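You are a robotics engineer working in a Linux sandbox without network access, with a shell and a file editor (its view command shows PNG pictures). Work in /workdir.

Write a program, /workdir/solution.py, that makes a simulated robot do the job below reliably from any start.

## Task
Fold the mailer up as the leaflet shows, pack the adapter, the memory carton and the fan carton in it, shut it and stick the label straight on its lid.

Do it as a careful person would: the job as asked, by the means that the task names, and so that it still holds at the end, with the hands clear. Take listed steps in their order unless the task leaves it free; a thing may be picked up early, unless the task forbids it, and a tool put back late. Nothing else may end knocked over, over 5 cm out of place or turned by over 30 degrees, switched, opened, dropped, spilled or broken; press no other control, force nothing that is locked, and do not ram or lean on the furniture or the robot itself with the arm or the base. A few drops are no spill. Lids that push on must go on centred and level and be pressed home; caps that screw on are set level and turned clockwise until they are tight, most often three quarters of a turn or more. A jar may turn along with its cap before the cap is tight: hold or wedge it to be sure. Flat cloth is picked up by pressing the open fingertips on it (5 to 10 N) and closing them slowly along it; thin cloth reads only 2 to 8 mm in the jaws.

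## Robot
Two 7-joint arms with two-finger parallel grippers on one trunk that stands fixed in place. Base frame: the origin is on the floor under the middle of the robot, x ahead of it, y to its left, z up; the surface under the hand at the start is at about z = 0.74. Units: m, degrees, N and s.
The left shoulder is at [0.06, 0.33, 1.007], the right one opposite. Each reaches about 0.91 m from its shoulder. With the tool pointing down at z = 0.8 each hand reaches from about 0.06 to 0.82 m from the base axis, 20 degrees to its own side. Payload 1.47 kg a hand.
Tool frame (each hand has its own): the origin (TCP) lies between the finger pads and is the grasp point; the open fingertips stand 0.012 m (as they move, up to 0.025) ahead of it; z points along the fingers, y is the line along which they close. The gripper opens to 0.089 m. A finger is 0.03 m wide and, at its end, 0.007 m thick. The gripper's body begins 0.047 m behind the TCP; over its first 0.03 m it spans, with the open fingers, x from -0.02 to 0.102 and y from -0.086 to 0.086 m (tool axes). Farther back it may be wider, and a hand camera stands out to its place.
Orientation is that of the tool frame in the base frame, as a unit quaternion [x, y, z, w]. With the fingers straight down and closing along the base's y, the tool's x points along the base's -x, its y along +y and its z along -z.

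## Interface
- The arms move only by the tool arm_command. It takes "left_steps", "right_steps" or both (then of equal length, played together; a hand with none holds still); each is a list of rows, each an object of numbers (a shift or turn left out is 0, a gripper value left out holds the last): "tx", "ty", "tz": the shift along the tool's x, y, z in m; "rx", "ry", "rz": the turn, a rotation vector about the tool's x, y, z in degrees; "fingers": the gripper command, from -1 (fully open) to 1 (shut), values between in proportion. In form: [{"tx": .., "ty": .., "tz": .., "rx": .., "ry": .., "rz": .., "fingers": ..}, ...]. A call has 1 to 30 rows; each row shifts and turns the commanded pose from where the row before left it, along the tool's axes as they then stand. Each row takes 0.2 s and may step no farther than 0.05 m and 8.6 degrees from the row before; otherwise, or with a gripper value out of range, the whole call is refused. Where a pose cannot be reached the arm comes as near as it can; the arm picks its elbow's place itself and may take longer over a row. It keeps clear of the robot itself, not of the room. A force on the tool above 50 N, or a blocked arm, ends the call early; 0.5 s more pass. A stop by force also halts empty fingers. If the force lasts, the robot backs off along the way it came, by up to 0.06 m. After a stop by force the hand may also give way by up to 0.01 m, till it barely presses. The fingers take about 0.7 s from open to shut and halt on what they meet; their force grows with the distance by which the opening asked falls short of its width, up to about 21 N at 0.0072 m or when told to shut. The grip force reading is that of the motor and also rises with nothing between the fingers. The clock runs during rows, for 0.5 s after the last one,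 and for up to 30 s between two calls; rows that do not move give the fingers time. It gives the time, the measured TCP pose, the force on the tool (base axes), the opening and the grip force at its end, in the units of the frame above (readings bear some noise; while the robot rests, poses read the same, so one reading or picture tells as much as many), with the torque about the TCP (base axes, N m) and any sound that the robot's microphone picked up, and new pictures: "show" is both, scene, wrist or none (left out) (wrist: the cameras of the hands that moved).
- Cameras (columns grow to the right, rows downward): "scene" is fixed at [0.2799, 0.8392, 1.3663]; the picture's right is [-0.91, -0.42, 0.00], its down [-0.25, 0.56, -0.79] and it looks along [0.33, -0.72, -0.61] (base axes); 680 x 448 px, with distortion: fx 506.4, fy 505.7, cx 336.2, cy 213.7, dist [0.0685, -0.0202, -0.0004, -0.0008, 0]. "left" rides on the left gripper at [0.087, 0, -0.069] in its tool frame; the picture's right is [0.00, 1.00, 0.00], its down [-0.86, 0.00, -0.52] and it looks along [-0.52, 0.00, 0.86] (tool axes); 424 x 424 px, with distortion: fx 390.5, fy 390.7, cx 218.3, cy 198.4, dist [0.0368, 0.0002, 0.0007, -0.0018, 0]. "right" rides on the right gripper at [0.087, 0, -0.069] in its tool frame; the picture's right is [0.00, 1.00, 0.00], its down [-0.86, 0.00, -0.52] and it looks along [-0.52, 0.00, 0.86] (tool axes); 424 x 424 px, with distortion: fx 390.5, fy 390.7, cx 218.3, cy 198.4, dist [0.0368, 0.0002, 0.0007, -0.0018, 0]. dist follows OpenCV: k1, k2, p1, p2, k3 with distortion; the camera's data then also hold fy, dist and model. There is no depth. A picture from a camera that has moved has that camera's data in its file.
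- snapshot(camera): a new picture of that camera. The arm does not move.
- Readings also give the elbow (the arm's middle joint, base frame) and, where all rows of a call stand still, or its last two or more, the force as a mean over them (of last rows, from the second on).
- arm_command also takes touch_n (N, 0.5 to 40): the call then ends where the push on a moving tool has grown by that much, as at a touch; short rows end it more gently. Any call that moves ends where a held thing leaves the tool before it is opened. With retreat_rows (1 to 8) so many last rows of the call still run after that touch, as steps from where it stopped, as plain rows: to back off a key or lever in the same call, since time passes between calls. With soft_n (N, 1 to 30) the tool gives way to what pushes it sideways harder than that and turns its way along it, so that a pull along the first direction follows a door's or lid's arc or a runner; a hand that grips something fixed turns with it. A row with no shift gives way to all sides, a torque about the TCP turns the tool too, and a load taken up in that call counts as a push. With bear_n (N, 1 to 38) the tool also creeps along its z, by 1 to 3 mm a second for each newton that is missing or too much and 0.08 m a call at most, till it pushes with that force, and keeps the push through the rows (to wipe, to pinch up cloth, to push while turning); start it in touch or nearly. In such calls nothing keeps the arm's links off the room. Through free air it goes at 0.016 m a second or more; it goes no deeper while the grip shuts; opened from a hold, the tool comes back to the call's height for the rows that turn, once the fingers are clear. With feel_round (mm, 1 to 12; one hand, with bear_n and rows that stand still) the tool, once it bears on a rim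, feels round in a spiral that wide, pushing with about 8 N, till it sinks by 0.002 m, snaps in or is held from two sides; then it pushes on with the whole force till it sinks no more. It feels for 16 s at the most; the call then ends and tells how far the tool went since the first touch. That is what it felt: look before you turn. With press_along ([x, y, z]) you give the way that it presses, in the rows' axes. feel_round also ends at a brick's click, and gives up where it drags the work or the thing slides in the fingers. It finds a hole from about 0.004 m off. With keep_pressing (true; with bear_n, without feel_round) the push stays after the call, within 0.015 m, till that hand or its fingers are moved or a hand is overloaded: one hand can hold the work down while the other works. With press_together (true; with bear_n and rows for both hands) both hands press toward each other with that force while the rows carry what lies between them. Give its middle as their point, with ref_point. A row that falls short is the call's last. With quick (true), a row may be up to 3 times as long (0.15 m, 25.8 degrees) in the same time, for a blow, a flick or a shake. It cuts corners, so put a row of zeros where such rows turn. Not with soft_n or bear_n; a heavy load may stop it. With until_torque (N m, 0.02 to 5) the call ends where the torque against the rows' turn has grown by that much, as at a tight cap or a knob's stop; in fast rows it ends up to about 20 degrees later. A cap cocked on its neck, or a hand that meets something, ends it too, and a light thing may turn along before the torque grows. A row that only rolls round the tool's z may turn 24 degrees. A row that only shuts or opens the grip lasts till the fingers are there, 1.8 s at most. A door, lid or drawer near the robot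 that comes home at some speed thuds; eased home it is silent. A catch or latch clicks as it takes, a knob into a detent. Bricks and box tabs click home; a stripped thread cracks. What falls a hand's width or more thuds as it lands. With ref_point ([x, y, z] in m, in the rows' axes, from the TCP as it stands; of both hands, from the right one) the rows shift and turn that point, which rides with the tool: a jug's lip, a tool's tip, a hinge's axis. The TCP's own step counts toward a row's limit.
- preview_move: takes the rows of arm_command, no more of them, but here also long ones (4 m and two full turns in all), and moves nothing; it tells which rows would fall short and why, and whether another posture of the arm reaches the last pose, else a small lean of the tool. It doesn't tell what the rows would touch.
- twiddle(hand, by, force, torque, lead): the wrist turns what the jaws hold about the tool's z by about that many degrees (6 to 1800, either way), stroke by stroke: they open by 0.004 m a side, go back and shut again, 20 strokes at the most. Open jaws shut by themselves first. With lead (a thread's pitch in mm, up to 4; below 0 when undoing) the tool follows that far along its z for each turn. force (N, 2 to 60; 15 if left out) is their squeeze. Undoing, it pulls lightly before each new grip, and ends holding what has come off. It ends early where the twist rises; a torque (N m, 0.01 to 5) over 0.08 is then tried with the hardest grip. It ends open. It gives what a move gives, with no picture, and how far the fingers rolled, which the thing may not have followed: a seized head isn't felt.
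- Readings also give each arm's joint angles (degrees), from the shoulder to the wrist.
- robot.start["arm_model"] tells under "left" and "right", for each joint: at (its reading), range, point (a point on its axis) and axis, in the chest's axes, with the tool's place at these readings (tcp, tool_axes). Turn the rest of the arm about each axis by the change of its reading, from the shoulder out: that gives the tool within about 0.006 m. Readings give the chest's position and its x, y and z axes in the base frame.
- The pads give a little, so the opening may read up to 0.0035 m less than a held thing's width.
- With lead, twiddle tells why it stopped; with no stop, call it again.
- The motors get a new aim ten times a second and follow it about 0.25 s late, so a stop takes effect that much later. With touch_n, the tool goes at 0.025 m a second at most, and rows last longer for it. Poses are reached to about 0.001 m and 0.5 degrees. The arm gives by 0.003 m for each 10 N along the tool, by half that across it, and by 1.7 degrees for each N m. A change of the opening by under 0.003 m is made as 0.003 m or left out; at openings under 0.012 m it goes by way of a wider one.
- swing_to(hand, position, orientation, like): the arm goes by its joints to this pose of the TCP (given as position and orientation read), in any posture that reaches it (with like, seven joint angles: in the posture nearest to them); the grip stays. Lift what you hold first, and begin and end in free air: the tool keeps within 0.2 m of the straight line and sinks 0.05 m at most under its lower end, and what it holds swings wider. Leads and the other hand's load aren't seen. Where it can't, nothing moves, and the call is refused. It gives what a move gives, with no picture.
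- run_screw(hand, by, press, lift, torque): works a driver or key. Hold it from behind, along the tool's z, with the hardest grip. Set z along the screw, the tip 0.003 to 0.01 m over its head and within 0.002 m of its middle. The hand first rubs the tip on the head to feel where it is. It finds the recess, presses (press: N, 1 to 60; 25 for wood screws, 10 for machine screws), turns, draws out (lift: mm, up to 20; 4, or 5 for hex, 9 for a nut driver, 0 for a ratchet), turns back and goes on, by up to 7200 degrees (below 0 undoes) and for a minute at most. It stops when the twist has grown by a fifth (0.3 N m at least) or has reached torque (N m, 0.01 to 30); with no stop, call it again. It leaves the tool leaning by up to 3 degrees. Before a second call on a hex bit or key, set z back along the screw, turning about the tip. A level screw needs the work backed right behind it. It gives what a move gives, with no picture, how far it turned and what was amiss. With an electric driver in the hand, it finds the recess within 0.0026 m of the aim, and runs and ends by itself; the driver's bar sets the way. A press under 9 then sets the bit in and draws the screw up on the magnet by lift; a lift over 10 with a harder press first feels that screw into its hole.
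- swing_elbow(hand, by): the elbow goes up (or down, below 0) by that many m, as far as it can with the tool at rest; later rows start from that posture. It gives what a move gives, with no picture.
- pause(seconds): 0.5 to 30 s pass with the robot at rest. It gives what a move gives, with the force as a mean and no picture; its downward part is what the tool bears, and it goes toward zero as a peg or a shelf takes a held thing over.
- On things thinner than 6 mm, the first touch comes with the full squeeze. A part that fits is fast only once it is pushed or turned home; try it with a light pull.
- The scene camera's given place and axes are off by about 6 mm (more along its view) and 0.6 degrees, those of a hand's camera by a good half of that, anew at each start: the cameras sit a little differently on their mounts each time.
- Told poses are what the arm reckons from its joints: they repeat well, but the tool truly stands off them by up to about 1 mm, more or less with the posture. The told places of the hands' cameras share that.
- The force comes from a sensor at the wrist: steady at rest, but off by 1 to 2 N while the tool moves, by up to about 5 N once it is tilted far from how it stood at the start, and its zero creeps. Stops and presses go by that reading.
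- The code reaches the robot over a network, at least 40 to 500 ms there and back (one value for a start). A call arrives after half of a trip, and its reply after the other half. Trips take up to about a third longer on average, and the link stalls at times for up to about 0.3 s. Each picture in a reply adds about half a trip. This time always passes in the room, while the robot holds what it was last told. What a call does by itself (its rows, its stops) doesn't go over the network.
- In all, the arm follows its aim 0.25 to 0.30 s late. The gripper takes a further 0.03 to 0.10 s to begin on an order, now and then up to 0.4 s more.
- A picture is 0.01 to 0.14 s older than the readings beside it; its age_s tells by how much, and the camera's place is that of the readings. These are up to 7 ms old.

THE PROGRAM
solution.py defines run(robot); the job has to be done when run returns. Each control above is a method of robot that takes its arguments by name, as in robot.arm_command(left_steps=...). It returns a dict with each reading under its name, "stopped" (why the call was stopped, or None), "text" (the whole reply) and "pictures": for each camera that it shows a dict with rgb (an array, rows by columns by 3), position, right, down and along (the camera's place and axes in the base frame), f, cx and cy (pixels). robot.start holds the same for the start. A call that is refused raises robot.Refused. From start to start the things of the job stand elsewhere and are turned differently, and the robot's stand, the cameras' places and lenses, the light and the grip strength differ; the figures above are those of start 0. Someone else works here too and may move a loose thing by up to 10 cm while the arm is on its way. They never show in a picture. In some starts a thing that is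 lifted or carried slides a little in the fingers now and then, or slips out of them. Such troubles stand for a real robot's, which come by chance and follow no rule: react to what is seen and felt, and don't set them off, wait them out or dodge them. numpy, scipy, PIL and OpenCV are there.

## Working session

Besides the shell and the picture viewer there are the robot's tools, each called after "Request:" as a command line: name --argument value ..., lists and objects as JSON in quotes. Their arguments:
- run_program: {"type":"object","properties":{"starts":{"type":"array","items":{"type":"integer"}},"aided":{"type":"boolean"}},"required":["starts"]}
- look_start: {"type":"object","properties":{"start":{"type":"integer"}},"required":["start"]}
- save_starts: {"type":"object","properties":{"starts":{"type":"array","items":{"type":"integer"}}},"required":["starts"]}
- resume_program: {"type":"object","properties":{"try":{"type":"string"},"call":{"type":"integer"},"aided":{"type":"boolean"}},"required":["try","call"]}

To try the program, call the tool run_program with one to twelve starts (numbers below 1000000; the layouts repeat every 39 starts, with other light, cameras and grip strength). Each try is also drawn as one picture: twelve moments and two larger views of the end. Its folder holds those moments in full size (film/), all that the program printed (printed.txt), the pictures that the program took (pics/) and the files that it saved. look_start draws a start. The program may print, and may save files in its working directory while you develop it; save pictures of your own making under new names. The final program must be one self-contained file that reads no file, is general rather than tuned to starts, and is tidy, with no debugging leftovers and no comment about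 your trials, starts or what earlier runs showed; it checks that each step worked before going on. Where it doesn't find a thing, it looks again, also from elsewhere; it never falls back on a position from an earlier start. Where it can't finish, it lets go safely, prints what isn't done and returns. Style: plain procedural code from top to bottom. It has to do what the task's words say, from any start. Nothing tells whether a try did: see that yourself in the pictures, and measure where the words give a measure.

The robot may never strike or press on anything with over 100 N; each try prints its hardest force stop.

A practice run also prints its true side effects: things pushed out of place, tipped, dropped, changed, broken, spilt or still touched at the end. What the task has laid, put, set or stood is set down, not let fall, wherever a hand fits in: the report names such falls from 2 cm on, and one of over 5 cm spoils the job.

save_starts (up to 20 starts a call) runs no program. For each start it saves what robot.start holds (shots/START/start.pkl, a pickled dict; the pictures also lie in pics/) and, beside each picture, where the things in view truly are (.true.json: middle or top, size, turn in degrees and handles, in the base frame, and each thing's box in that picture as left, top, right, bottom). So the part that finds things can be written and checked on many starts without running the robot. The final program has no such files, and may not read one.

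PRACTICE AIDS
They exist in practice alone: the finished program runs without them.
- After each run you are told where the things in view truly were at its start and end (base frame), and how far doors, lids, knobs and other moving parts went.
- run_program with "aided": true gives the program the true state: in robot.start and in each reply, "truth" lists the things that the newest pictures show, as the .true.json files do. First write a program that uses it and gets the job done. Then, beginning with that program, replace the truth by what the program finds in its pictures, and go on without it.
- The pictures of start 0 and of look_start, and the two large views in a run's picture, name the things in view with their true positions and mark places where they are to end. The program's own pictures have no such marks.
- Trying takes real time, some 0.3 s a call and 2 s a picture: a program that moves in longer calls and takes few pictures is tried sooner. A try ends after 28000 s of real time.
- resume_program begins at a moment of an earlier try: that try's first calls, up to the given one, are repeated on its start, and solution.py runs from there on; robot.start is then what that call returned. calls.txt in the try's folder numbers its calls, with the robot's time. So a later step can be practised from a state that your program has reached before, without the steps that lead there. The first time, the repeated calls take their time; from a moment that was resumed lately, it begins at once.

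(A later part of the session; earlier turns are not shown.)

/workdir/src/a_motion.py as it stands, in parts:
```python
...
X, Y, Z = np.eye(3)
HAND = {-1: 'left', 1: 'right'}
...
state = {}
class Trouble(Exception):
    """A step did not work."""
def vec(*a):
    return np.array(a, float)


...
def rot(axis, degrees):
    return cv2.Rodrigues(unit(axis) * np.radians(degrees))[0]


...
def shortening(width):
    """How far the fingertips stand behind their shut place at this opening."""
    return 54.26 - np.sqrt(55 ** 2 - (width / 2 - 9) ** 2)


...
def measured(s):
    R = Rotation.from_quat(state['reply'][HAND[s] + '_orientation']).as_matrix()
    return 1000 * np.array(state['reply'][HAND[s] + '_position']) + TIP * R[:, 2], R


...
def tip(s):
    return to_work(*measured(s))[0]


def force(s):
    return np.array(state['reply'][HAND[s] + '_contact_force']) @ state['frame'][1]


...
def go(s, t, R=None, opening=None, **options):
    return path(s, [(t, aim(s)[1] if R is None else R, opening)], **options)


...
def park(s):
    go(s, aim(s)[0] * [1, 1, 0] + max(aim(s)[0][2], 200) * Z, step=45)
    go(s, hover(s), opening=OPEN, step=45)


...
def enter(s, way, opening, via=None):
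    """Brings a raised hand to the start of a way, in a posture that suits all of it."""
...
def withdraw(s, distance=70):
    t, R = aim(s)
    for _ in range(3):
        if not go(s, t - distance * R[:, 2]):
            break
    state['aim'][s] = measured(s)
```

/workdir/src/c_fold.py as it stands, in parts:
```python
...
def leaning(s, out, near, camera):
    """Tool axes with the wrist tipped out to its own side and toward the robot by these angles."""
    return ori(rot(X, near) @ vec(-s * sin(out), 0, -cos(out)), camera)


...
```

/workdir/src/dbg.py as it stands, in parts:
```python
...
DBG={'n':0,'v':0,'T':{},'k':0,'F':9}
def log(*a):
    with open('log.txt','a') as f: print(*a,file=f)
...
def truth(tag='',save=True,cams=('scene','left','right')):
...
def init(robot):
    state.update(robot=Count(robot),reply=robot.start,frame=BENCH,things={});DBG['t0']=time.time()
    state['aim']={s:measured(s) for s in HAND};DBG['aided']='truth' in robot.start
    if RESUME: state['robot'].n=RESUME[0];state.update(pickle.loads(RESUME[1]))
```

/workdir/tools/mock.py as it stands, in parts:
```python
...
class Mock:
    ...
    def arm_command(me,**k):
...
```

```bash
cd /workdir && cat src/d_pack.py src/e_lid.py src/f_label.py; cat lg; ls tools runs | head -150
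```

```text
ITEMS = {'adapter': (88, 44, 24), 'memory carton': (78, 40, 17), 'fan carton': (54, 54, 18)}
FLOOR, BITE, FARTHEST = 3, 12, 735


def distance_out(pose):
    return np.linalg.norm(pose[0][:2] - [60, 330])


def spin(t, camera):
    """How far a camera direction is turned from the left arm's own; the wrist cannot pass 180 degrees."""
    r = radial(-1, t)
    return np.degrees(np.arctan2(np.cross(r, camera)[2], r @ camera))


def upright(t, turn):
    """The left hand pointing down at t, tipped outward only as far as the arm's length demands."""
    r = radial(-1, t)
    tipped = np.interp(distance_out(to_base(t, np.eye(3))), [695, FARTHEST], [0, 7])
    return t, rot(np.cross(r, Z), tipped) @ ori(-Z, rot(Z, turn) @ r)


def rake(name, pose):
    """Draws an item that lies too far out toward the robot."""
    centre, axes = to_work(*pose)
    out = max(np.r_[axes.T[:2], -axes.T[:2]], key=lambda axis: axis @ radial(-1, centre))
    R = ori(radial(-1, centre) * sin(47) - Z * cos(47), Z)
    t = centre + (abs(out @ axes) @ ITEMS[name] / 2 + 18) * out + 7 * Z
    end = t - (distance_out(pose) - 670) * out
    way = [(t - 10 * out + 25 * Z, R), (t, R), (end, R), (end + 10 * out + 200 * Z, R)]
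    enter(-1, way, 0, above(end))
    path(-1, way, step=8)
    park(-1)


def in_box(name):
    """The middle of an item's top in the box's frame, or None if the item is not in there."""
    pic, = look(-1, [vec(-10, -25, 410)], vec(0, -20, 0))
    score, pose = fit_thing(name, [pic], search_thing(name, unclaimed(pic, name), to_base((FLOOR + ITEMS[name][2]) * Z, np.eye(3))[0], 70)[1])
    report_thing(name, score, pose, pic, 1)  #D
    if score > 0.7:
        state['things'][name] = pose
        return to_work(*pose)[0]
    return None


def bring_way(t, camera, inside):
    """Poses down to an item at t and from there into the box."""
    level, first, last = ori(-Z, -Y), spin(t, camera), spin(inside, -Y)
    last = np.clip(last + 360 * np.sign(first) * (abs(last) > 165), -140, 140)
    aside, front = vec(min(t[0], -250), t[1], 100), vec(-250, -30, 100)
    across = [upright(t * [1, 1, 0] + 100 * Z, first), upright(aside, (2 * first + last) / 3),
              upright((aside + front) / 2, (first + 2 * last) / 3), upright(front, last),
              (vec(inside[0], -25, 100), level), (vec(inside[0], 0, 88), level)]
    return [upright(t + z * Z, first) for z in (100, 28, 0)], across, [(inside, level)]


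def bring(name, set_at):
    """Picks an item up and sets it down in the box."""
    _, wide, high = ITEMS[name]
    pose = find_thing(name)
    if distance_out(pose) > FARTHEST:
        rake(name, pose)
        pose = find_thing(name)
    centre, axes = to_work(*pose)
    t = centre - (BITE + shortening(wide)) * Z
    inside = vec(set_at, 0, max(FLOOR + high - BITE, 22 - 0.55 * max(0, 66 - abs(set_at) - wide / 2)) - shortening(wide))
    down, across, into = min((bring_way(t, sign * axes[:, 0], inside) for sign in (1, -1)), key=lambda way: posture_for(-1, sum(way, []))[0])
    enter(-1, down + across + into, wide + 18, above(t - max(0, distance_out(pose) - 540) * radial(-1, t)))
    pause(0.5)
    score, now = fit_thing(name, [picture(-1)], pose)
    log('pre %.2f' % score, now[0] - pose[0])  #D
    if score < 0.7 or np.linalg.norm(now[0] - pose[0]) > 5:
        raise Trouble(f'the {name} has moved')
    go(-1, *down[1])
    if go(-1, *down[2], touch_n=8):
        raise Trouble(f'the fingers did not get round the {name}')
    grip(-1, wide - 4)
    log('grip %.1f' % width(-1), state['reply']['left_grasp_force'])  #D
    if path(-1, across, step=30, laden=True):
        raise Trouble(f'the {name} slipped out of the fingers')
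    go(-1, inside, touch_n=5, laden=True)
    log('set', tip(-1), inside, '%.1f' % width(-1), state['reply']['left_grasp_force'])  #D
    grip(-1, wide + 6)
    go(-1, inside * [1, 1, 0] + 45 * Z, step=15)


def slide_left(name, start, end):
    """Pushes an item along the box's floor with the shut fingers."""
    half = ITEMS[name][1] / 2
    grip(-1, 0)
    path(-1, [(vec(start + half + 20, 0, z), aim(-1)[1]) for z in (45, 9)], step=15)
    path(-1, [(vec(end + half + x, 0, z), aim(-1)[1]) for x, z in ((12.5, 9), (20, 12))], step=5)


def pack(name, edge, last):
    """Packs an item beside those that are in already, whose right edge is given. Returns the new edge."""
    half = ITEMS[name][1] / 2
    set_at = edge + half + (0.5 if last else 22)
    bring(name, set_at)
    if not last:
        slide_left(name, set_at, edge + half)
    path(-1, [(aim(-1)[0] * [1, 1, 0] + 80 * Z, aim(-1)[1]), (vec(0, -25, 130), aim(-1)[1])])
    go(-1, vec(-120, -60, HIGH_UP), step=45)
    locate()
    centre = in_box(name)
    if centre is None:
        raise Trouble(f'the {name} is not in the box')
    return centre[0] + half


def pack_all():
    """Packs the items from left to right; where the adapter lies out of reach behind the others, it comes last."""
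    names, edge = list(ITEMS), -72
    if distance_out(state['things']['adapter']) > FARTHEST:
        names.reverse()
    for name in names:
        edge = pack(name, edge, name == names[-1])


LID = vec(0, 59, 64.3)


def ahead(angle):
    """Direction of a panel that has tipped forward from upright by this angle."""
    return fore(90 - angle)


def bend_flap(s, top=130):
    """Pinches the end of the tuck flap and rolls it well over."""
    way = [(LID + 114.7 * Z + 42 * ahead(a) + 64 * s * X, ori(-s * X, -ahead(a))) for a in np.r_[0, span(0, top, 6)]]
    t, R = way[0]
    enter(s, [(t + 70 * s * X, R)] + way, 50)
    go(s, t)
    grip(s, 0)
    path(s, way)
    pause(3)
    path(s, way[:12:-1])
    grip(s, 24)
    go(s, aim(s)[0] + 100 * s * X)
    park(s)


def bend_wing(s, top=166):
    """Pushes a wing round with one finger and squeezes it toward the lid, which the other finger backs."""
    R = leaning(s, 70, 0, Z)

    def at(angle):
        along, n = vec(s * cos(angle), -sin(angle), 0), vec(s * sin(angle), cos(angle), 0)
        pad = vec(82 * s, 59, 126) + 36 * along + (1.5 + 16 * abs(n @ R[:, 0])) * n + np.interp(angle, [0, 45, 90], [12.5, 7, 0]) * Y
        opening = max(0, np.interp(angle, [60, 100], [66, 60.5]) - pad[1])
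        return pad + opening / 2 * Y + shortening(opening) * R[:, 2], R, opening

    t = at(0)[0] + 25 * Y
    way = [(t + [70 * s, 0, 50], R), (t, R)] + [at(a) for a in np.r_[0, span(0, top, 5)]]
    enter(s, way, 0)
    path(s, way)
    pause(3)
    path(s, [at(a) for a in span(top, 75, 10)])
    go(s, aim(s)[0] + [70 * s, 0, 30])
    park(s)


def bend_lid():
    """Bends the flap and both wings of the upright lid inward."""
    for s in HAND:
        hold_front(-s, 90, 43)
        if s < 0:
            bend_flap(s)
        bend_wing(s)
        let_go(-s)
        state['angles'].update({'flap': 74, ('wing', s): 92})
        locate('lid', 'flap', ('wing', s))


def shut_way(s, camera):
    reach = 26

    def at(lid, tilt, opening):
        R = ori(ahead(180 + tilt), camera * s * X)
        rear = (25 - 5 * camera) * s * X + LID + (114.7 - reach) * ahead(lid) + 1.5 * ahead(lid - 90)
        return rear + opening / 2 * ahead(90 + tilt) + shortening(opening) * R[:, 2], R, opening

    def pinching(lid, flap):
        return at(lid, lid + flap / 2 - 90, 2 * reach * cos(flap / 2) + 3 * sin(flap / 2) - 1)

    tipping = [shifted(at(0, 0, 88), [0, 12, z]) for z in (90, 10)] + [at(a, 0, 88) for a in span(0, 50, 4)] + [at(50, 0, 68)]
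    tucking = [pinching(a, np.interp(a, [66, 76], [118, 108])) for a in span(50, 76, 3)]
    pressing = [at(77, 33, 44), at(80, 15, 50)] + [at(a, 0, 56) for a in span(80, 89, 3)]
    return tipping + [pinching(50, a) for a in span(80, 118, 4)], tucking, pressing


def shut_lid():
    """Straddles the lid's front fold, pinches the flap in behind the front wall and presses the lid home."""
    s, camera = easiest([(s, camera) for s in HAND for camera in (1, -1)], shut_way)
    log('shut', s, camera)  #D
    tipping, tucking, pressing = shut_way(s, camera)
    pin(-s, vec(-94 * s, -39, 67), leaning(-s, 22, 0, -s * X), 14, 18)
    enter(s, tipping + tucking + pressing, 88)
    path(s, tipping)
    withdraw(-s, 90)
    park(-s)
    truth('tipped', 0)  #D
    path(s, tucking)
    path(s, pressing, touch_n=20)
    go(s, aim(s)[0] - 10 * Z, touch_n=12)
    pause(2)
    go(s, aim(s)[0] + 50 * Z, step=10)
    park(s)
    state['angles'].update(lid=90, flap=90)
    locate('lid')


LABEL_AT = vec(20, 0, 66)


def corner_pinch(corner, slant, camera):
    """The pose, from the middle of the flat label, of fingers that pinch one of its front corners."""
    return vec(corner * (38 - slant / 10), -31 - 14 * abs(sin(slant)), 0), ori(rot(Z, corner * slant) @ Y, camera * X)


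def peel_way(pinch):
    """Poses, in the label's frame, that lead to the pinch, and poses that peel the label off from its side."""
    def at(angle):
        return shifted(hinged(pinch, -15 * Y, X, -angle), 75 * Z)

    side = np.sign(pinch[0][0])
    lead_in = [shifted(at(20), by) for by in ([0, -30, 110], [0, -30, 3], [0, 0, -2])]
    peeled = hinged(at(3), vec(17 * side, 0, 75), Y, -12 * side)
    return lead_in, [at(20), at(12), at(3), peeled, shifted(peeled, 10 * Z)], [shifted(at(25), 120 * Z)]


def lay_way(pinch):
    """Poses that set the label's far edge on the lid and lower the rest."""
    R = rot(X, -25) @ pinch[1]
    way = [(LABEL_AT + hinged(pinch, 45 * Y, X, -a)[0], R) for a in span(60, 9, 4)]
    return [shifted(way[0], 60 * Z)] + way


def choose_pinch(label):
    """The hand and the pinch that peel and lay the label most easily and keep clear of the box."""
    def cost(s, corner, slant, camera):
        pinch = corner_pinch(corner, slant, camera)
        way = [(placed(label, t), label[1] @ R) for t, R in sum(peel_way(pinch), [])]
        arm = placed(way[5], np.array([(55, 0, -110)] + [(0, 0, -z) for z in range(60, 340, 20)]))
        gap = np.linalg.norm(np.maximum(0, abs(arm[:, :2]) - [96, 61]), axis=1).min()
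        return posture_for(s, way)[0] + posture_for(s, lay_way(pinch))[0] + abs(slant) / 10 + max(0, (80 - gap) / 8) ** 2

    s, *how = min(((s, corner, slant, camera) for s in HAND for corner in (1, -1) for slant in (0, -25, 25) for camera in (1, -1)),
                  key=lambda choice: cost(*choice))
    log('pinch', s, how, '%.1f' % cost(s, *how))  #D
    return s, corner_pinch(*how)


def peel_label():
    """Takes the label off its feeder. Returns the hand that holds it and the pinch."""
    label = to_work(*shifted(find_thing('label'), -75 * Z))
    park(1)
    s, pinch = choose_pinch(label)
    lead_in, peel, lift = ([(placed(label, t), label[1] @ R) for t, R in way] for way in peel_way(pinch))
    enter(s, lead_in + peel + lift, 24, above(lead_in[0][0]))
    path(s, lead_in, step=20)
    grip(s, 0)
    path(s, peel, step=3, turn=4)
    log('peeled', tip(s) - aim(s)[0], '%.1f' % width(s))  #D
    if np.linalg.norm(tip(s) - aim(s)[0]) > 3:
        raise Trouble('the label does not come off its feeder')
    path(s, lift, laden=True)
    return s, pinch


def stick_label():
    """Lays the label on the lid and presses it down all over."""
    s, pinch = peel_label()
    way = lay_way(pinch)
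    enter(s, way, None)
    path(s, way, step=8)
    truth('laid')  #D
    pin(-s, LABEL_AT + 30 * Y, leaning(-s, 25, 0, Y), 0, 8)
    go(s, aim(s)[0] + [0, 2, 5], opening=12)
    withdraw(s, 40)
    park(s)
    for y in (30, 0, -30):
        for x in vec(0, -20, -42, 20, 42) + 5 * s:
            path(-s, [shifted(aim(-s), 14 * Z), (LABEL_AT + [x, y, 12], aim(-s)[1])], step=15)
            if not go(-s, LABEL_AT + [x, y, -14], touch_n=5):
                raise Trouble('felt no lid under the label')
    park(-s)
    locate('lid')
    pic, = look(s, [LABEL_AT + [0, -20, 300]], LABEL_AT)
    score, pose = fit_thing('stuck label', [pic], search_thing('stuck label', pic, placed(state['frame'], LABEL_AT), 40)[1])
    report_thing('label', score, pose, pic, 1)  #D
    park(s)
    if score < 0.7 or abs((yaw_of(to_work(*pose)[1]) + 90) % 180 - 90) > 5:
        raise Trouble('the label does not lie straight on the lid')
#!/bin/bash
# usage: ./lg [lines] [pattern of run dirs; default: last run number]
n=$(ls /workdir/runs | tail -1 | cut -c1-3)
for d in /workdir/runs/${2:-$n}*; do echo "--- $(basename $d)"; cat $d/log.txt | grep -E "${3:-.}" | tr -s ' ' | sed 's/\. / /g;s/\.\]/]/g;s/\[ /[/g;s/ \]/]/g;s/-0\b\([^.]\)/0\1/g' | cut -c1-240 | tail -${1:-60}; done
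runs:
003_start9
004_start6
005_start35
006_start35
007_start35
008_start35
009_start35
010_start35
011_start35
012_start35
013_start35
014_start35
015_start6
016_start6
017_start6
018_start6
019_start6
020_start6
021_start6
022_start6
023_start6
024_start6
025_start6
026_start6
027_start6
028_start6
029_start6
030_start6
031_start6
032_start6
033_start6
034_start6
035_start6
036_start6
037_start6
038_start6
039_start6
040_start6
041_start6
042_start6
043_start6
044_start6
045_start6
046_start6
047_start6
048_start6
049_start6
050_start6
051_start6
052_start6
053_start6
054_start6
055_start6
056_start6
057_start6
058_start6
059_start6
060_start6
061_start6
062_start6
063_start6
064_start6
065_start42
065_start55
065_start56
065_start67
066_start42
067_start42
068_start6
069_start42
070_start39
070_start40
070_start41
070_start43
070_start44
070_start45
070_start46
070_start47
070_start48
070_start49
070_start50
070_start51
071_start7
072_start7
073_start7
074_start7
075_start7
076_start16
076_start17
076_start6
076_start7
077_start13
077_start16
077_start17
077_start29
077_start3
077_start4

tools:
arms.py
cal.pkl
dry.py
far.py
feas.pkl
feas.py
geo.py
grip.py
ik.pkl
lay.py
mock.py
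mont.py
pv.py
q.py
rect.py
s2.py
sheet.py
summ.py
t1.py
t2.py
t3.py
t4.py
topv.py
vis.py
zero.py
```

```bash
cd /workdir && cat tools/mock.py tools/lay.py tools/sheet.py ed; ./lg 30 077_start29; ls runs/077_start29; sed -n 135,150p runs/077_start29/calls.txt | cut -c1-400
```

```text
import sys,glob,pickle,os;sys.path.insert(0,'tools')
from lay import things as true_things
EDGES={0:(353,7),1:(359,-9),2:(389,-10),3:(428,-6),4:(302,11),5:(383,0),6:(362,10),7:(470,0),8:(419,11),9:(410,1),10:(398,-5),11:(395,-1),12:(404,14),16:(473,-11),17:(437,30),28:(326,-16)}
import re
for f in glob.glob('runs/*/log.txt'):
    m=re.search(r'edge (\d+) (-?\d+)',open(f).read())
    if m: EDGES[int(re.search(r'start(\d+)',f)[1])%39]=int(m[1]),int(m[2])
exec(open('solution.py').read())
PIC=pickle.load(open('runs/076_start7/m01.pkl','rb'))['pics'][0];PIC['rgb']=cv2.imdecode(PIC['rgb'],1)
class Mock:
    class Refused(Exception): pass
    def __init__(me):
        me.p={h:(vec(.45,-.3*s,1.05),ori(-Z,-X)) for s,h in HAND.items()};me.w={h:.089 for h in me.p};me.t=0;me.start=me.out()
    def out(me,stopped=None):
        o=dict(stopped=stopped,text='',clock=me.t,heard=None)
        for h,(p,R) in me.p.items(): o.update({h+'_position':p.tolist(),h+'_orientation':Rotation.from_matrix(R).as_quat(),h+'_contact_force':[0,0,0],h+'_torque':[0,0,0],h+'_width':max(me.w[h],.003 if 'label' not in ''.join(f.name for f in traceback.extract_stack()) else .0004),h+'_grasp_force':10,h+'_joint angles':[0]*7})
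        return o
    def arm_command(me,**k):
        for h in me.p:
            for r in k.get(h+'_steps',[]):
                p,R=me.p[h];d=vec(*[r.get(a,0) for a in('tx','ty','tz')]);w=vec(*[r.get(a,0) for a in('rx','ry','rz')])
                if np.linalg.norm(d)>.05 or np.linalg.norm(w)>8.6: raise me.Refused('row')
                me.p[h]=p+R@d,R@cv2.Rodrigues(np.radians(w))[0];me.t+=.2
                if 'fingers' in r: me.w[h]=(1-r['fingers'])*.04445
        me.t+=.7;o=me.out('changed by as much' if 'touch_n' in k and 'bring' not in [f.name for f in traceback.extract_stack()] else None)
        if o['stopped']: o['heard']='click, click'
        return o
    def pause(me,seconds): me.t+=seconds;return me.out()
    def swing_to(me,hand,position,orientation,like=None): me.t+=3;me.p[hand]=vec(*position),Rotation.from_quat(orientation).as_matrix();return me.out()
    def snapshot(me,camera): return {**me.out(),'pictures':{camera:dict(PIC)}}
REAL='-v' in sys.argv
def stub(name,f):
    old=globals()[name]
    def g(*a,**k):
        if REAL: old(*a,**k)
        return f(*a,**k)
    globals()[name]=g
def tp(n): t=TT[n];return pose_at(1000*t['centre'][0],1000*t['centre'][1],t['yaw'],740 if n=='mailer' else 1000*t['foot_top_z'][1])
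def inside(*n): return any(f.name in n for f in traceback.extract_stack())
stub('search_mailer',lambda *a:tp('mailer'));stub('fit_mailer',lambda pics,angles,pose,free=(),**k:(pose,{**{n:0 for n in free},**angles},1))
stub('find_edge',lambda p:((placed(pose_at(0,0,EDGES[L][1]-90),EDGES[L][0]*Y),rot(Z,EDGES[L][1]-90)),9))
stub('search_thing',lambda n,pic,near,reach:(1,WHERE.get(n,(near,state['frame'][1]))))
stub('fit_thing',lambda n,pics,pose:(1 if not inside('in_box') or np.linalg.norm(to_work(*pose)[0])<90 else 0,pose))
def wrap(name,after):
    old=globals()[name]
    def g(*a): o=old(*a);after(*a);return o
    globals()[name]=g
wrap('rake',lambda n,pose:(OUT.append('rake'),WHERE.update({n:shifted(pose,-(distance_out(pose)-690)*unit((pose[0]-[60,330,0])*[1,1,0]))})))
wrap('bring',lambda n,x:WHERE.update({n:to_base(vec(x,0,20),rot(Z,90))}));wrap('slide_left',lambda n,a,x:WHERE.update({n:to_base(vec(x,0,20),rot(Z,90))}))
def log(*a):
    if a[0]=='enter': OUT.append('%s%d:%s'%([f.name for f in traceback.extract_stack() if f.name not in('enter','log','g')][-1],a[1],a[2][5:]))
    elif a[0].startswith(('TROUBLE','shut','pinch','retry')): OUT.append(' '.join(map(str,a)))
def mark(n):
    if n in('drag','left','right'): OUT.append('%s(%.0f,%.0f,%.0f)'%(n[0].upper(),*state['frame'][0][:2],yaw_of(state['frame'][1])))
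def report(*a):pass
report_thing=trace=report
for L in [int(a) for a in sys.argv[1:] if a.isdigit()] or sorted(EDGES):
    TT=true_things(L);OUT=[]
    for f in glob.glob('runs/*/m01.pkl')+glob.glob('runs/*/d.pkl'):
        if int(re.search(r'start(\d+)',f)[1])%39==L and len({*ITEMS,'label'}-set(TT)): d=pickle.load(open(f,'rb'));TT={**(d['T'] if 'm01' in f else d[1]),**TT}
    WHERE={n:tp(n) for n in [*ITEMS,'label']};state.clear();r=Mock();t=time.time();run(r);print(L,*OUT,'t%.0f cpu%.0f'%(r.t,time.time()-t),flush=True)
import json,numpy as np,cv2
def R(a): a=np.radians(a);return np.array([[np.cos(a),-np.sin(a)],[np.sin(a),np.cos(a)]])
def things(s):
    T={}
    for c in ('scene','left','right'):
        for t in json.load(open(f'shots/{s}/pics/000_{c}.true.json'))['things']: T[t['name']]=t
    return T
if __name__=='__main__':
    tiles=[]
    for s in range(39):
        T=things(s);im=np.full((200,290,3),255,np.uint8)
        def px(P): P=np.array(P);return np.stack([145-P[:,1]*200,200-P[:,0]*200],1).astype(np.int32)
        def box(t,col,sz=None,off=(0,0)):
            w,h=sz or t['size'][:2];P=(np.array([[-w,-h],[w,-h],[w,h],[-w,h]])/2+off)@R(t['yaw']).T+t['centre'][:2];cv2.fillPoly(im,[px(P)],col)
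        m=T.get('mailer')
        if m:
            for sz,off in (((.456,.12),(0,0)),((.292,.24),(0,0)),((.164,.41),(0,.09)),((.272,.08),(0,.185))): box(m,(110,160,210),sz,off)
        for n,c in (('grey work tray',(170,170,170)),('label feeder',(60,60,60)),('label',(200,220,220)),('adapter',(0,0,0)),('memory carton',(255,0,0)),('fan carton',(0,0,255))):
            if n in T: box(T[n],c)
        for y in (.33,-.33): cv2.circle(im,tuple(px([[.06,y]])[0].tolist()),4,(0,0,0),-1)
        cv2.line(im,(0,100),(290,100),(200,255,200));cv2.line(im,(145,0),(145,200),(200,255,200))
        cv2.putText(im,str(s),(3,15),0,.5,(0,0,255));cv2.rectangle(im,(0,0),(289,199),(0,0,0));tiles.append(im)
    tiles+=[tiles[0]*0]*3
    cv2.imwrite('v/b.png',np.vstack([np.hstack(tiles[i:i+6]) for i in range(0,42,6)]))
import sys,glob,cv2,numpy as np,os
d=sys.argv[1] if len(sys.argv)>1 and sys.argv[1]!='-' else sorted(glob.glob('runs/*'))[-1]
fs=sorted(glob.glob(d+'/s[0-9]*.png'))
if len(sys.argv)>2: fs=fs[eval('slice('+sys.argv[2]+')')]
cols=int(sys.argv[3]) if len(sys.argv)>3 else 3
ims=[]
for f in fs:
    im=cv2.imread(f);im=cv2.resize(im,None,fx=380/im.shape[0],fy=380/im.shape[0],interpolation=cv2.INTER_AREA)
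    im=(255*(im/255.)**.8).astype(np.uint8)
    cv2.putText(im,os.path.basename(f)[:-4],(5,20),0,.6,(0,255,255),2);ims.append(im)
W=max(i.shape[1] for i in ims);ims=[np.pad(i,((0,0),(0,W-i.shape[1]),(0,0))) for i in ims]
while len(ims)%cols: ims.append(ims[0]*0)
cv2.imwrite('v/a.png',np.vstack([np.hstack(ims[i:i+cols]) for i in range(0,len(ims),cols)]))
#!/usr/bin/env python3
# usage: ./ed <<< blocks  "@file" / old / "=>" / new
import sys,re
for m in re.finditer(r'^@(\S+)\n(.*?)\n=>\n(.*?)(?=^@|\Z)',sys.stdin.read(),re.S|re.M):
    import glob
    f=glob.glob('/workdir/src/'+m[1]+'*')[0] if not m[1].endswith('.py') else m[1];s=open(f).read();old,new=m[2],m[3][:-1]
    if ' ... ' in old:
        a,b=old.split(' ... ');i=s.find(a);j=s.find(b,i+len(a)) if b!='END' else len(s)-4
        if i<0 or j<0 or s.count(a)>1: print('FAILED',f,old[:60]);continue
        s=s[:i]+new+s[j+len(b):]
    elif s.count(old)!=1: print('FAILED',s.count(old),f,old[:60]);continue
    else: s=s.replace(old,new)
    open(f,'w').write(s)
--- 077_start29
c44 box [579 -112] -95.9 sh0.95 edge 416 -1 13.5
== survey c46
c57 adapter 0.83 [-351 119 32] -12 err [0.3 -1.1 2.2] 0.2
== things c90
c112 box [474 -26] -95.1 sh0.98 
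== drag c112
enter -1 cost 6.9 [-14 -44 21 150 46 45 -120]
crease -1 w2.8
c139 box [474 -24] -95.2 sh0.96 BW=39/ FW=63/ 
== crease c139
 STOP c144 stopped in row 6 (left hand): the force on the tool passed its limit at 96 N (the readings are from after the stop); the commanded pose is now the measured one
TROUBLE c144 Trouble('the card gave way under the fingers') ['<lambda>:1233', 'overbend_back:780', 'pin:267']
 # 1 trouble BW=35 FW=62 [-36 -155 1] -45 1
calls.txt
film
film.png
log.txt
m01.pkl
m03.pkl
m04.pkl
pics
printed.txt
s01_trouble.png
solution.py
state112.pkl
state139.pkl
state46.pkl
state90.pkl
t02.pkl
135 208.7 s snapshot
136 210.5 s swing_to
137 211.3 s arm_command
138 212.1 s arm_command
139 212.2 s snapshot
140 215.5 s swing_to
141 217.3 s arm_command
142 218.3 s arm_command
143 219.5 s arm_command
144 221.1 s arm_command
145 221.2 s snapshot
146 221.3 s snapshot
147 221.4 s snapshot
```

View /workdir/start0/pics/000_scene.png

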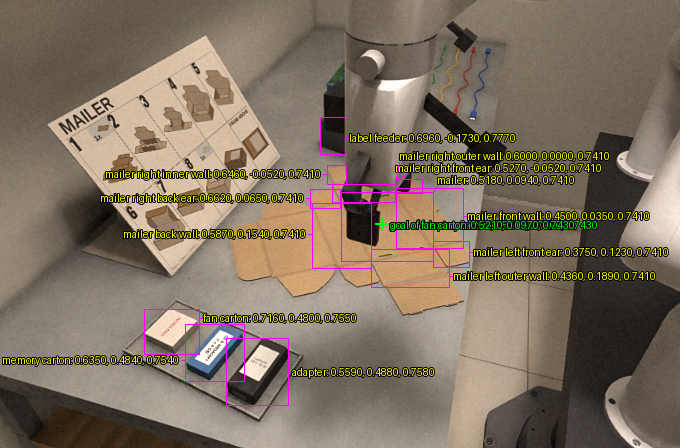

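View /workdir/runs/077_start29/film.png

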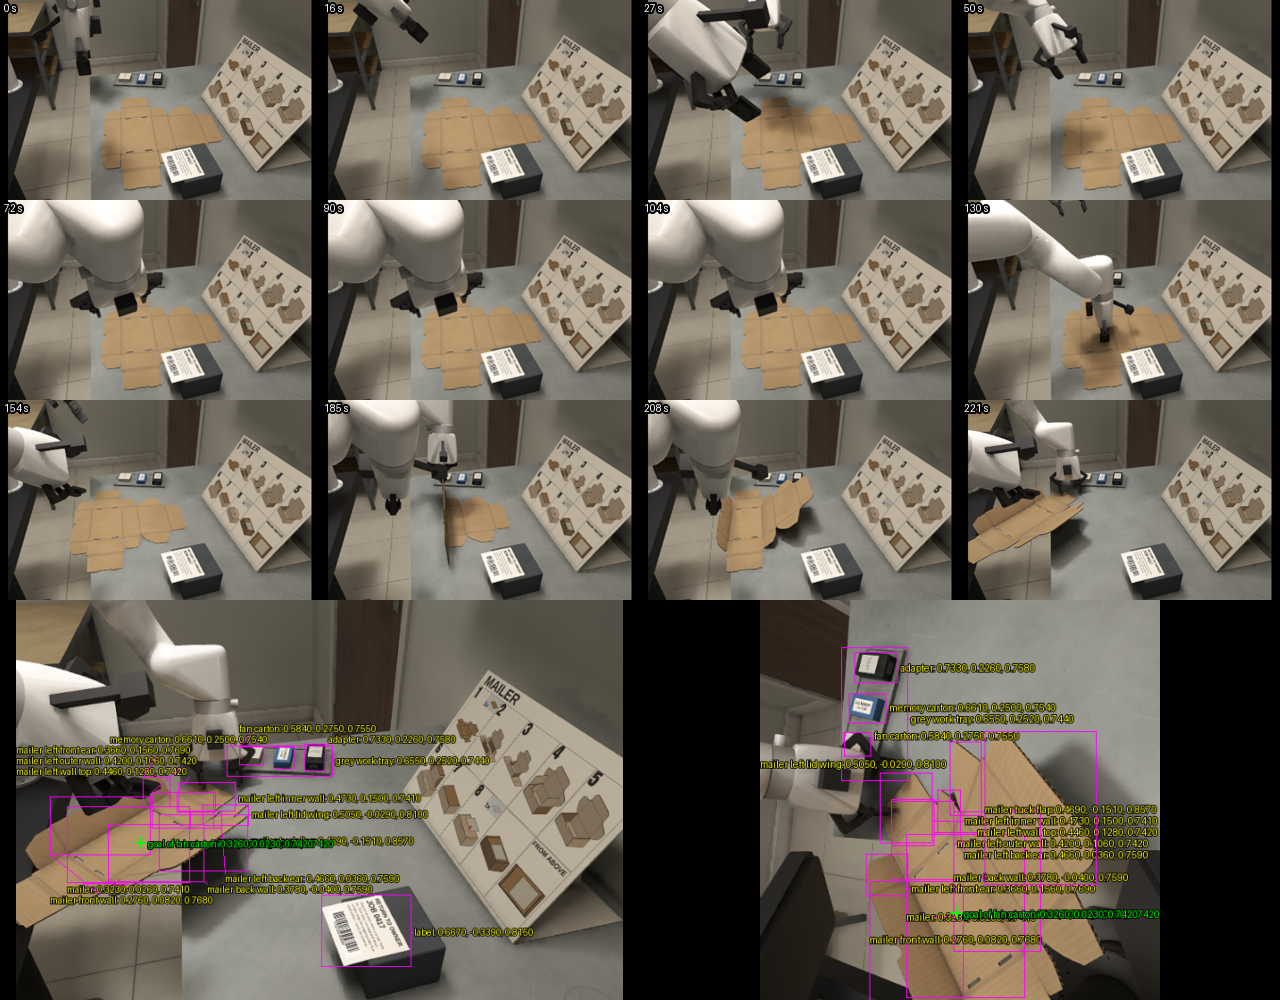

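```bash
cd /workdir && ls runs/077_start29/film; cat runs/077_start29/printed.txt | tail -20; for r in 071 072 073 074 075; do ./lg 25 $r; done
```

```text
00_0s.png
01_16s.png
02_27s.png
03_50s.png
04_72s.png
05_90s.png
06_104s.png
07_130s.png
08_154s.png
09_185s.png
10_208s.png
11_221s.png
--- 071_start7
c108 box [526 24] -90.8 sh0.98 err [0.5 -0.9] 0.2 
 STOP c115 stopped in row 2 (left hand): the held thing left the tool; the commanded p
c126 box [518 28] -90.5 sh0.98 err [-0.6 -0.6] -0.5 
== drag c126 t182 r229
enter -1 cost 6.3 [-22 -40 21 147 47 45 -124]
crease -1 w2.9
 c136 l [-45 69 153] e [0 -3 4] F [0 -8 9] w2.9 
 c137 r [62 104 42] e [1 -3 -18] F [0 0 1] w0.0 
 c140 l [-45 -42 29] e [0 0 3] F [1 1 10] w3.1 
c153 box [519 29] -90.4 sh0.96 err [0.4 -1] -0.4 BW=40/ FW=64/ 
== crease c153 t236 r368
 # 0 swept BW=37 [-57 -205 1] -60 0
 # 1 behind BW=37 FW=62 [-57 -205 1] -60 0
 # 1 top BW=37 FW=62 [-57 -205 1] -60 0
c195 box [407 -76] -95.1 sh0.20 err [153.7 107.3] 54.9 BW=95/37 FW=63/62 LBE=-37/0 RBE=-44/ 
c203 box [414 36] -98.6 sh0.16 err [35.1 106.4] 51.4 BW=92/37 FW=21/62 LBE=-38/0 RBE=-16/ 
TROUBLE "solution.py", line 1075, in run
 overbend_back(176);mark('over')
 ~~~~~~~~~~~~~^^^^^
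 File "solution.py", line 777, in overbend_back
 locate('front', 'back', ('back ear', -1), ('back ear', 1))
 ~~~~~~^^^^^^^^^^^^^^^^^^^^^^^^^^^^^^^^^^^^^^^^^^^^^^^^^^^^
 File "solution.py", line 623, in locate
 raise Trouble('the mailer was not found')
<run_path>.Trouble: the mailer was not found
--- 072_start7
 c146 l [-213 -26 331] F [0 -1 0] w88.8 
 c147 l [-213 -26 330] F [0 -1 0] w88.8 
 c148 l [-213 -26 330] F [0 -1 0] w88.8 
 c150 r [214 -26 327] F [0 0 1] w88.8 
 c151 r [215 -27 328] F [0 0 0] w88.8 
 c152 r [215 -27 328] F [0 0 0] w88.8 
c153 box [520 28] -90.1 sh0.96 err [0.5 -0.3] -0.1 BW=40/ FW=65/ 
== crease c153 t235 r211
 c154 r [230 -40 300] F [0 0 1] w88.8 
 c155 r [208 0 60] F [0 0 0] w79.7 
 c156 r [182 0 3] F [0 0 0] w79.7 
 STOP c157 stopped in row 1 (right hand): the force on the tool changed by as much as was asked; the commanded pose now lies on the row's line, as far along as the tool got
 c157 r [182 1 1] F [1 -1 2] w79.7 
 c158 r [181 2 -1] F [1 -7 25] w83.3 
== pinned c158 t246 r225
 c159 l [-230 -41 300] F [0 0 1] w88.8 
 c160 l [-149 256 201] F [0 -1 1] w0.0 
 c161 l [-60 255 72] F [-2 1 2] w0.0 
 # 1 a BW=39 [-1 1 2] 0 0
 c165 l [-60 224 128] F [0 0 1] w0.0 
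 c165 r [181 2 -1] F [1 -6 25] w83.3 
 # 2 b BW=47 [-1 1 2] 0 0
 c169 l [-60 159 184] F [0 0 1] w0.0 
 c169 r [181 2 -1] F [1 -6 25] w83.3 
 # 3 c BW=67 L=3 ROW=2 [0 1 4] 0 2
--- 073_start7
stopped in row 4 (left hand): the force on the tool passed its limit at 131 N (the readings are from after the stop); the commanded pose is now the measured one
 c153 l [-179 5 -1] e [33 32 -330] F [-1 0 3] w80.4 
 c153 r [216 -27 328] F [0 0 0] w88.8 
 # 1 pinned BW=37 FW=62 [-57 -204 1] -60 0
 c157 r [230 -40 300] F [0 0 1] w88.8 
 c158 r [150 255 202] F [0 0 0] w0.0 
 c159 r [59 236 112] F [0 0 0] w0.0 
 c159 l [-179 5 -1] e [33 32 -331] F [0 0 4] w80.4 
 # 1 b BW=37 FW=62 [-57 -205 1] -60 0
 c163 r [59 185 167] F [0 0 0] w0.0 
 c163 l [-179 5 -1] e [33 32 -331] F [0 0 4] w80.4 
 # 1 b BW=37 FW=62 [-57 -205 1] -60 0
 c167 r [59 117 198] F [0 0 0] w0.0 
 c167 l [-179 5 -1] e [33 32 -331] F [0 0 3] w80.4 
 # 1 b BW=37 FW=62 [-57 -205 1] -60 0
 c171 r [59 43 203] F [0 0 0] w0.0 
 c171 l [-179 5 -1] e [33 32 -331] F [-1 0 3] w80.4 
 # 2 b BW=37 FW=62 [-57 -205 1] -60 0
 c175 r [59 -25 182] F [0 0 0] w0.0 
 c175 l [-179 5 -1] e [33 32 -331] F [-1 0 3] w80.4 
 # 2 b BW=37 [-57 -205 1] -60 0
 c179 r [59 -74 145] F [0 0 0] w0.0 
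 c179 l [-179 5 -1] e [33 32 -331] F [-1 0 4] w80.4 
 # 2 b BW=37 [-57 -205 1] -60 0
--- 074_start7
 # 0 swept BW=107 L=4 [-7 -79 2] -21 0
 # 1 behind BW=52 FW=63 [-6 -79 2] -21 0
 c180 r [29 22 6] e [0 2 5] F [3 -1 9] w0.0 
 # 1 top BW=50 FW=62 [-115 -102 2] -28 0
 c190 l [-208 8 68] F [0 0 0] w68.4 thud
c200 box [408 124] -88.5 sh0.09 err [192.1 76.7] -81.5 BW=116/ FW=-58/ LBE=-31/ RBE=-33/ 
c208 box [289 137] -46.0 sh0.14 err [101.2 -149.8] -39.0 BW=133/ FW=70/ LBE=-34/ RBE=8/ 
TROUBLE "solution.py", line 1075, in run
 overbend_back(176);mark('over')
 ~~~~~~~~~~~~~^^^^^
 File "solution.py", line 780, in overbend_back
 locate('front', 'back', ('back ear', -1), ('back ear', 1))
 ~~~~~~^^^^^^^^^^^^^^^^^^^^^^^^^^^^^^^^^^^^^^^^^^^^^^^^^^^^
 File "solution.py", line 626, in locate
 raise Trouble('the mailer was not found')
<run_path>.Trouble: the mailer was not found
--- 075_start7
pin [-0.4 -5.9 18.7] tw0.39 [0.33, 0.3, -0.19] [-189.8 11 0] 72.5
pin [0 -4.5 19.6] tw0.36 [0.5, -0.04, -0.13] [-189.6 11.5 -0.1] 72.5
pin [0.8 -3.5 17.8] tw0.12 [1.11, 0.36, 0.11] [-189.9 12.5 -0.2] 72.5
pin [0.6 -3.3 18.1] tw0.14 [1.35, 0.12, 0.08] [-189.8 12.9 -0.3] 72.7
 # 0 swept FW=64 L=7 [0 1 1] 0 0
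 # 1 slid BW=124 [0 2 1] 0 0
 c173 r [28 30 30] e [-1 9 20] F [3 6 25] w0.0 
 c175 r [28 29 25] e [-1 9 20] F [3 4 28] w0.0 
 c177 r [27 29 22] e [-1 9 21] F [3 3 28] w0.0 
 # 1 top BW=160 FW=58 LBE=-69 RBE=-69 [0 -1 1] -1 0
c197 box [517 29] -90.9 sh0.94 err [0.1 -0.5] 0.1 BW=95/160 FW=58/58 LBE=-33/-33 RBE=-32/-33 
== over c197 t308 r168
```

```bash
cd /workdir && cat > r2.py <<'E'
import traceback
def stress(s,x,y,lean,opening,push,n,rng):
    R0=leaning(s,lean,0,s*X);t0=vec(x*s,y,3)+R0[:,2]*shortening(opening)
    enter(s,[(t0-70*R0[:,2],R0),(t0,R0)],opening)
    for k in range(n):
        R=rot(Z,rng.normal(0,.3))@R0;t=t0+np.r_[rng.normal(0,1.5,2),0]
        go(s,t+8*Z,R);go(s,t-15*Z,touch_n=4)
        r=state['reply']=state['robot'].arm_command(**{HAND[s]+'_steps':[{}]*6},bear_n=push,keep_pressing=True,press_along=(-Z@R).tolist())
        state['aim'][s]=measured(s)
        if r['stopped']: log('SPIKE',k,s,x,y,lean,opening,push);raise Trouble('spike')
        if k==0: log(tip(s),force(s),np.array(r[HAND[s]+'_torque'])@state['aim'][s][1]*10)
    withdraw(s);park(s);log('ok',s,x,y,lean,opening,push);truth('x',0)
def run(robot):
    init(robot);DBG['F']=42;rng=np.random.default_rng(1)
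    try:
        stress(-1,192,10,15,70,8,15,rng)
        stress(-1,192,10,15,70,18,15,rng)
        stress(1,192,10,15,70,18,15,rng)
        stress(-1,192,10,15,70,28,15,rng)
    except Exception as e: log('TROUBLE c%d'%state['robot'].n,repr(e)[:300]);truth('trouble')
E
./mk r2.py 077_start29 139
```

```text
(no output)
```

Request:
resume_program --try "077_start29" --call 139 --aided true

```text
start 29: the program ran to its end; ended at 500 s after 238 calls; force stops 0; side effects: none; picture: runs/078_start29/film.png
truly, at the start (base frame, m): mailer middle [0.579, -0.112, 0.741], turned -96.0 degrees; adapter middle [0.733, 0.226, 0.758], turned -108.0 degrees; mailer inside top [0.583, -0.112, 0.743], turned -96.0 degrees; memory carton middle [0.661, 0.25, 0.754], turned -108.0 degrees; fan carton middle [0.584, 0.275, 0.755], turned -108.0 degrees; label middle [0.667, -0.339, 0.815], turned -88.0 degrees; mailer front wall middle [0.489, -0.102, 0.741], turned to 0.0 degrees (shut 90.0, open 0.0); mailer right front ear middle [0.478, -0.218, 0.741], turned to -0.0 degrees (shut 90.0, open 0.0); mailer left inner wall middle [0.598, 0.081, 0.741], turned to 0.0 degrees (shut 90.0, open 0.0); mailer left front ear middle [0.502, 0.013, 0.741], turned to -0.0 degrees (shut 90.0, open 0.0); mailer right outer wall middle [0.566, -0.236, 0.741], turned to -0.0 degrees (shut 90.0, open 0.0); mailer left wall top middle [0.595, 0.047, 0.741], turned to 0.0 degrees (shut 90.0, open 0.0); grey work tray middle [0.655, 0.252, 0.744], turned -108.0 degrees; mailer right wall top middle [0.562, -0.271, 0.741], turned to 0.0 degrees (shut 90.0, open 0.0); mailer left outer wall middle [0.591, 0.013, 0.741], turned to -0.0 degrees (shut 90.0, open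 0.0); mailer right inner wall middle [0.559, -0.305, 0.741], turned to 0.0 degrees (shut 90.0, open 0.0)
truly, at the end (base frame, m): mailer middle [0.475, -0.026, 0.742], turned -97.0 degrees; adapter middle [0.733, 0.226, 0.758], turned -108.0 degrees; mailer inside top [0.479, -0.026, 0.743], turned -97.0 degrees; memory carton middle [0.661, 0.25, 0.754], turned -108.0 degrees; fan carton middle [0.584, 0.275, 0.755], turned -108.0 degrees; label middle [0.667, -0.339, 0.815], turned -88.0 degrees; mailer right front ear middle [0.389, -0.133, 0.768], turned to -0.6 degrees (shut 90.0, open 0.0); mailer left front ear middle [0.416, 0.098, 0.768], turned to 0.1 degrees (shut 90.0, open 0.0); mailer right inner wall middle [0.452, -0.219, 0.742], turned to 0.0 degrees (shut 90.0, open 0.0); mailer left inner wall middle [0.497, 0.167, 0.742], turned to 0.0 degrees (shut 90.0, open 0.0); mailer right wall top middle [0.456, -0.184, 0.742], turned to -0.0 degrees (shut 90.0, open 0.0); mailer left wall top middle [0.493, 0.133, 0.742], turned to -0.1 degrees (shut 90.0, open 0.0); mailer right lid wing middle [0.616, -0.148, 0.816], turned to 0.2 degrees (shut 90.0, open 0.0); mailer right outer wall middle [0.46, -0.15, 0.742], turned to 0.0 degrees (shut 90.0, open 0.0); mailer left outer wall middle [0.489, 0.099, 0.742], turned to 0.0 degrees (shut 90.0, open 0.0); mailer right back ear middle [0.543, -0.151, 0.76], turned to 0.1 degrees (shut 90.0, open 0.0)
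truly, parts that move: mailer front wall turns from 90 (shut) to 0 (open) degrees: 0 at the start, 0 to 124.5 on the way, 62.7 at the end; mailer right front ear turns from 90 (shut) to 0 (open) degrees: -0 at the start, -2.6 to -0 on the way, -0.6 at the end; mailer left inner wall turns from 90 (shut) to 0 (open) degrees: 0 at the start, 0 to 0.3 on the way, 0 at the end; mailer left front ear turns from 90 (shut) to 0 (open) degrees: -0 at the start, -0 to 0.1 on the way, 0.1 at the end; mailer right outer wall turns from 90 (shut) to 0 (open) degrees: -0 at the start, -1.2 to 0.4 on the way, 0 at the end; mailer left wall top turns from 90 (shut) to 0 (open) degrees: 0 at the start, -0.2 to 0 on the way, -0.1 at the end; mailer right wall top turns from 90 (shut) to 0 (open) degrees: 0 at the start, -0.1 to 0.3 on the way, -0 at the end; mailer left outer wall turns from 90 (shut) to 0 (open) degrees: -0 at the start, -0.1 to 0.8 on the way, 0 at the end
```

```bash
cd /workdir && ./lg
```

```text
--- 078_start29
[-189.9 10.9 1.3] [-1.7 -2.1 7.8] [0.7 1.1 0]
ok -1 192 10 15 70 8
 # 0 x [1 -1 2] 1 0
[-190.4 11.7 0] [-0.3 -3.4 17.3] [2.9 1.9 -1.2]
ok -1 192 10 15 70 18
 # 0 x [1 -12 2] -2 0
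[190.5 9.7 -0.5] [0.8 -6.3 17.9] [-6.9 2.7 2.1]
ok 1 192 10 15 70 18
 # 0 x [1 -2 1] -2 0
[-190.8 9.9 -0.8] [-1 -7.8 28.3] [7.2 2.7 -2.2]
ok -1 192 10 15 70 28
 # 0 x [2 1 2] -2 0
```

```bash
cd /workdir && ./ed <<'E'
@r2.py
        stress(-1,192,10,15,70,8,15,rng) ... stress(-1,192,10,15,70,28,15,rng)
=>
        stress(-1,192,10,15,70,18,60,rng)
        stress(-1,192,10,15,70,25,60,rng)
@r2.py
rng.normal(0,.3)
=>
rng.normal(0,.02)
@r2.py
rng.normal(0,1.5,2)
=>
rng.normal(0,.2,2)
E
./mk r2.py 077_start29 139
```

```text
(no output)
```

Request:
resume_program --try "077_start29" --call 139 --aided true

```text
start 29: the program ran to its end; ended at 228 s after 14 calls; force stops 1, the hardest at 95 N; side effects: post box is still touched; post box left inner is still touched; picture: runs/079_start29/film.png
truly, at the start (base frame, m): mailer middle [0.579, -0.112, 0.741], turned -96.0 degrees; adapter middle [0.733, 0.226, 0.758], turned -108.0 degrees; mailer inside top [0.583, -0.112, 0.743], turned -96.0 degrees; memory carton middle [0.661, 0.25, 0.754], turned -108.0 degrees; fan carton middle [0.584, 0.275, 0.755], turned -108.0 degrees; label middle [0.667, -0.339, 0.815], turned -88.0 degrees; mailer front wall middle [0.489, -0.102, 0.741], turned to 0.0 degrees (shut 90.0, open 0.0); mailer right front ear middle [0.478, -0.218, 0.741], turned to -0.0 degrees (shut 90.0, open 0.0); mailer left inner wall middle [0.598, 0.081, 0.741], turned to 0.0 degrees (shut 90.0, open 0.0); mailer left front ear middle [0.502, 0.013, 0.741], turned to -0.0 degrees (shut 90.0, open 0.0); mailer right outer wall middle [0.566, -0.236, 0.741], turned to -0.0 degrees (shut 90.0, open 0.0); mailer left wall top middle [0.595, 0.047, 0.741], turned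 to 0.0 degrees (shut 90.0, open 0.0); grey work tray middle [0.655, 0.252, 0.744], turned -108.0 degrees; mailer right wall top middle [0.562, -0.271, 0.741], turned to 0.0 degrees (shut 90.0, open 0.0); mailer left outer wall middle [0.591, 0.013, 0.741], turned to -0.0 degrees (shut 90.0, open 0.0); mailer right inner wall middle [0.559, -0.305, 0.741], turned to 0.0 degrees (shut 90.0, open 0.0)
truly, at the end (base frame, m): mailer middle [0.257, 0.084, 0.741], turned -165.0 degrees; adapter middle [0.733, 0.226, 0.758], turned -108.0 degrees; mailer inside top [0.258, 0.08, 0.743], turned -165.0 degrees; memory carton middle [0.661, 0.25, 0.754], turned -108.0 degrees; fan carton middle [0.584, 0.275, 0.755], turned -108.0 degrees; label middle [0.667, -0.339, 0.815], turned -88.0 degrees; mailer left inner wall middle [0.445, 0.134, 0.742], turned to -0.3 degrees (shut 90.0, open 0.0); mailer left wall top middle [0.411, 0.125, 0.742], turned to -0.4 degrees (shut 90.0, open 0.0); mailer left outer wall middle [0.378, 0.116, 0.741], turned to 0.7 degrees (shut 90.0, open 0.0); mailer left front ear middle [0.351, 0.185, 0.768], turned to 0.1 degrees (shut 90.0, open 0.0); grey work tray middle [0.655, 0.252, 0.744], turned -108.0 degrees; mailer left back ear middle [0.391, 0.033, 0.758], turned to -0.0 degrees (shut 90.0, open 0.0); mailer left lid wing middle [0.4, -0.042, 0.81], turned to 0.1 degrees (shut 90.0, open 0.0); mailer front wall middle [0.238, 0.155, 0.769], turned to 61.8 degrees (shut 90.0, open 0.0); mailer tuck flap middle [0.316, -0.136, 0.858], turned to 0.2 degrees (shut 90.0, open 0.0); mailer back wall middle [0.279, 0.002, 0.76], turned to 35.5 degrees (shut 90.0, open 0.0)
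truly, parts that move: mailer front wall turns from 90 (shut) to 0 (open) degrees: 0 at the start, 0 to 63.5 on the way, 61.8 at the end; mailer right front ear turns from 90 (shut) to 0 (open) degrees: -0 at the start, -0.8 to -0 on the way, -0.8 at the end; mailer left inner wall turns from 90 (shut) to 0 (open) degrees: 0 at the start, -0.3 to 0 on the way, -0.3 at the end; mailer left front ear turns from 90 (shut) to 0 (open) degrees: -0 at the start, -0 to 0.1 on the way, 0.1 at the end; mailer right outer wall turns from 90 (shut) to 0 (open) degrees: -0 at the start, -0 to 0.1 on the way, 0.1 at the end; mailer left wall top turns from 90 (shut) to 0 (open) degrees: 0 at the start, -0.4 to 0 on the way, -0.4 at the end; mailer right wall top turns from 90 (shut) to 0 (open) degrees: 0 at the start, 0 to 0 on the way, 0 at the end; mailer left outer wall turns from 90 (shut) to 0 (open) degrees: -0 at the start, -0 to 0.7 on the way, 0.7 at the end
```

```bash
cd /workdir && ./lg
```

```text
--- 079_start29
[-190.6 11 0.3] [-0.4 -5.6 18.7] [4.7 2.3 -1.6]
 STOP c150 stopped in row 6 (left hand): the force on the tool passed its limit at 95 N (the readings are from after the stop); the commanded pose is now the measured one
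SPIKE 2 -1 192 10 15 70 18
TROUBLE c150 Trouble('spike')
 # 1 trouble BW=36 FW=62 [-88 -226 1] -70 0
```

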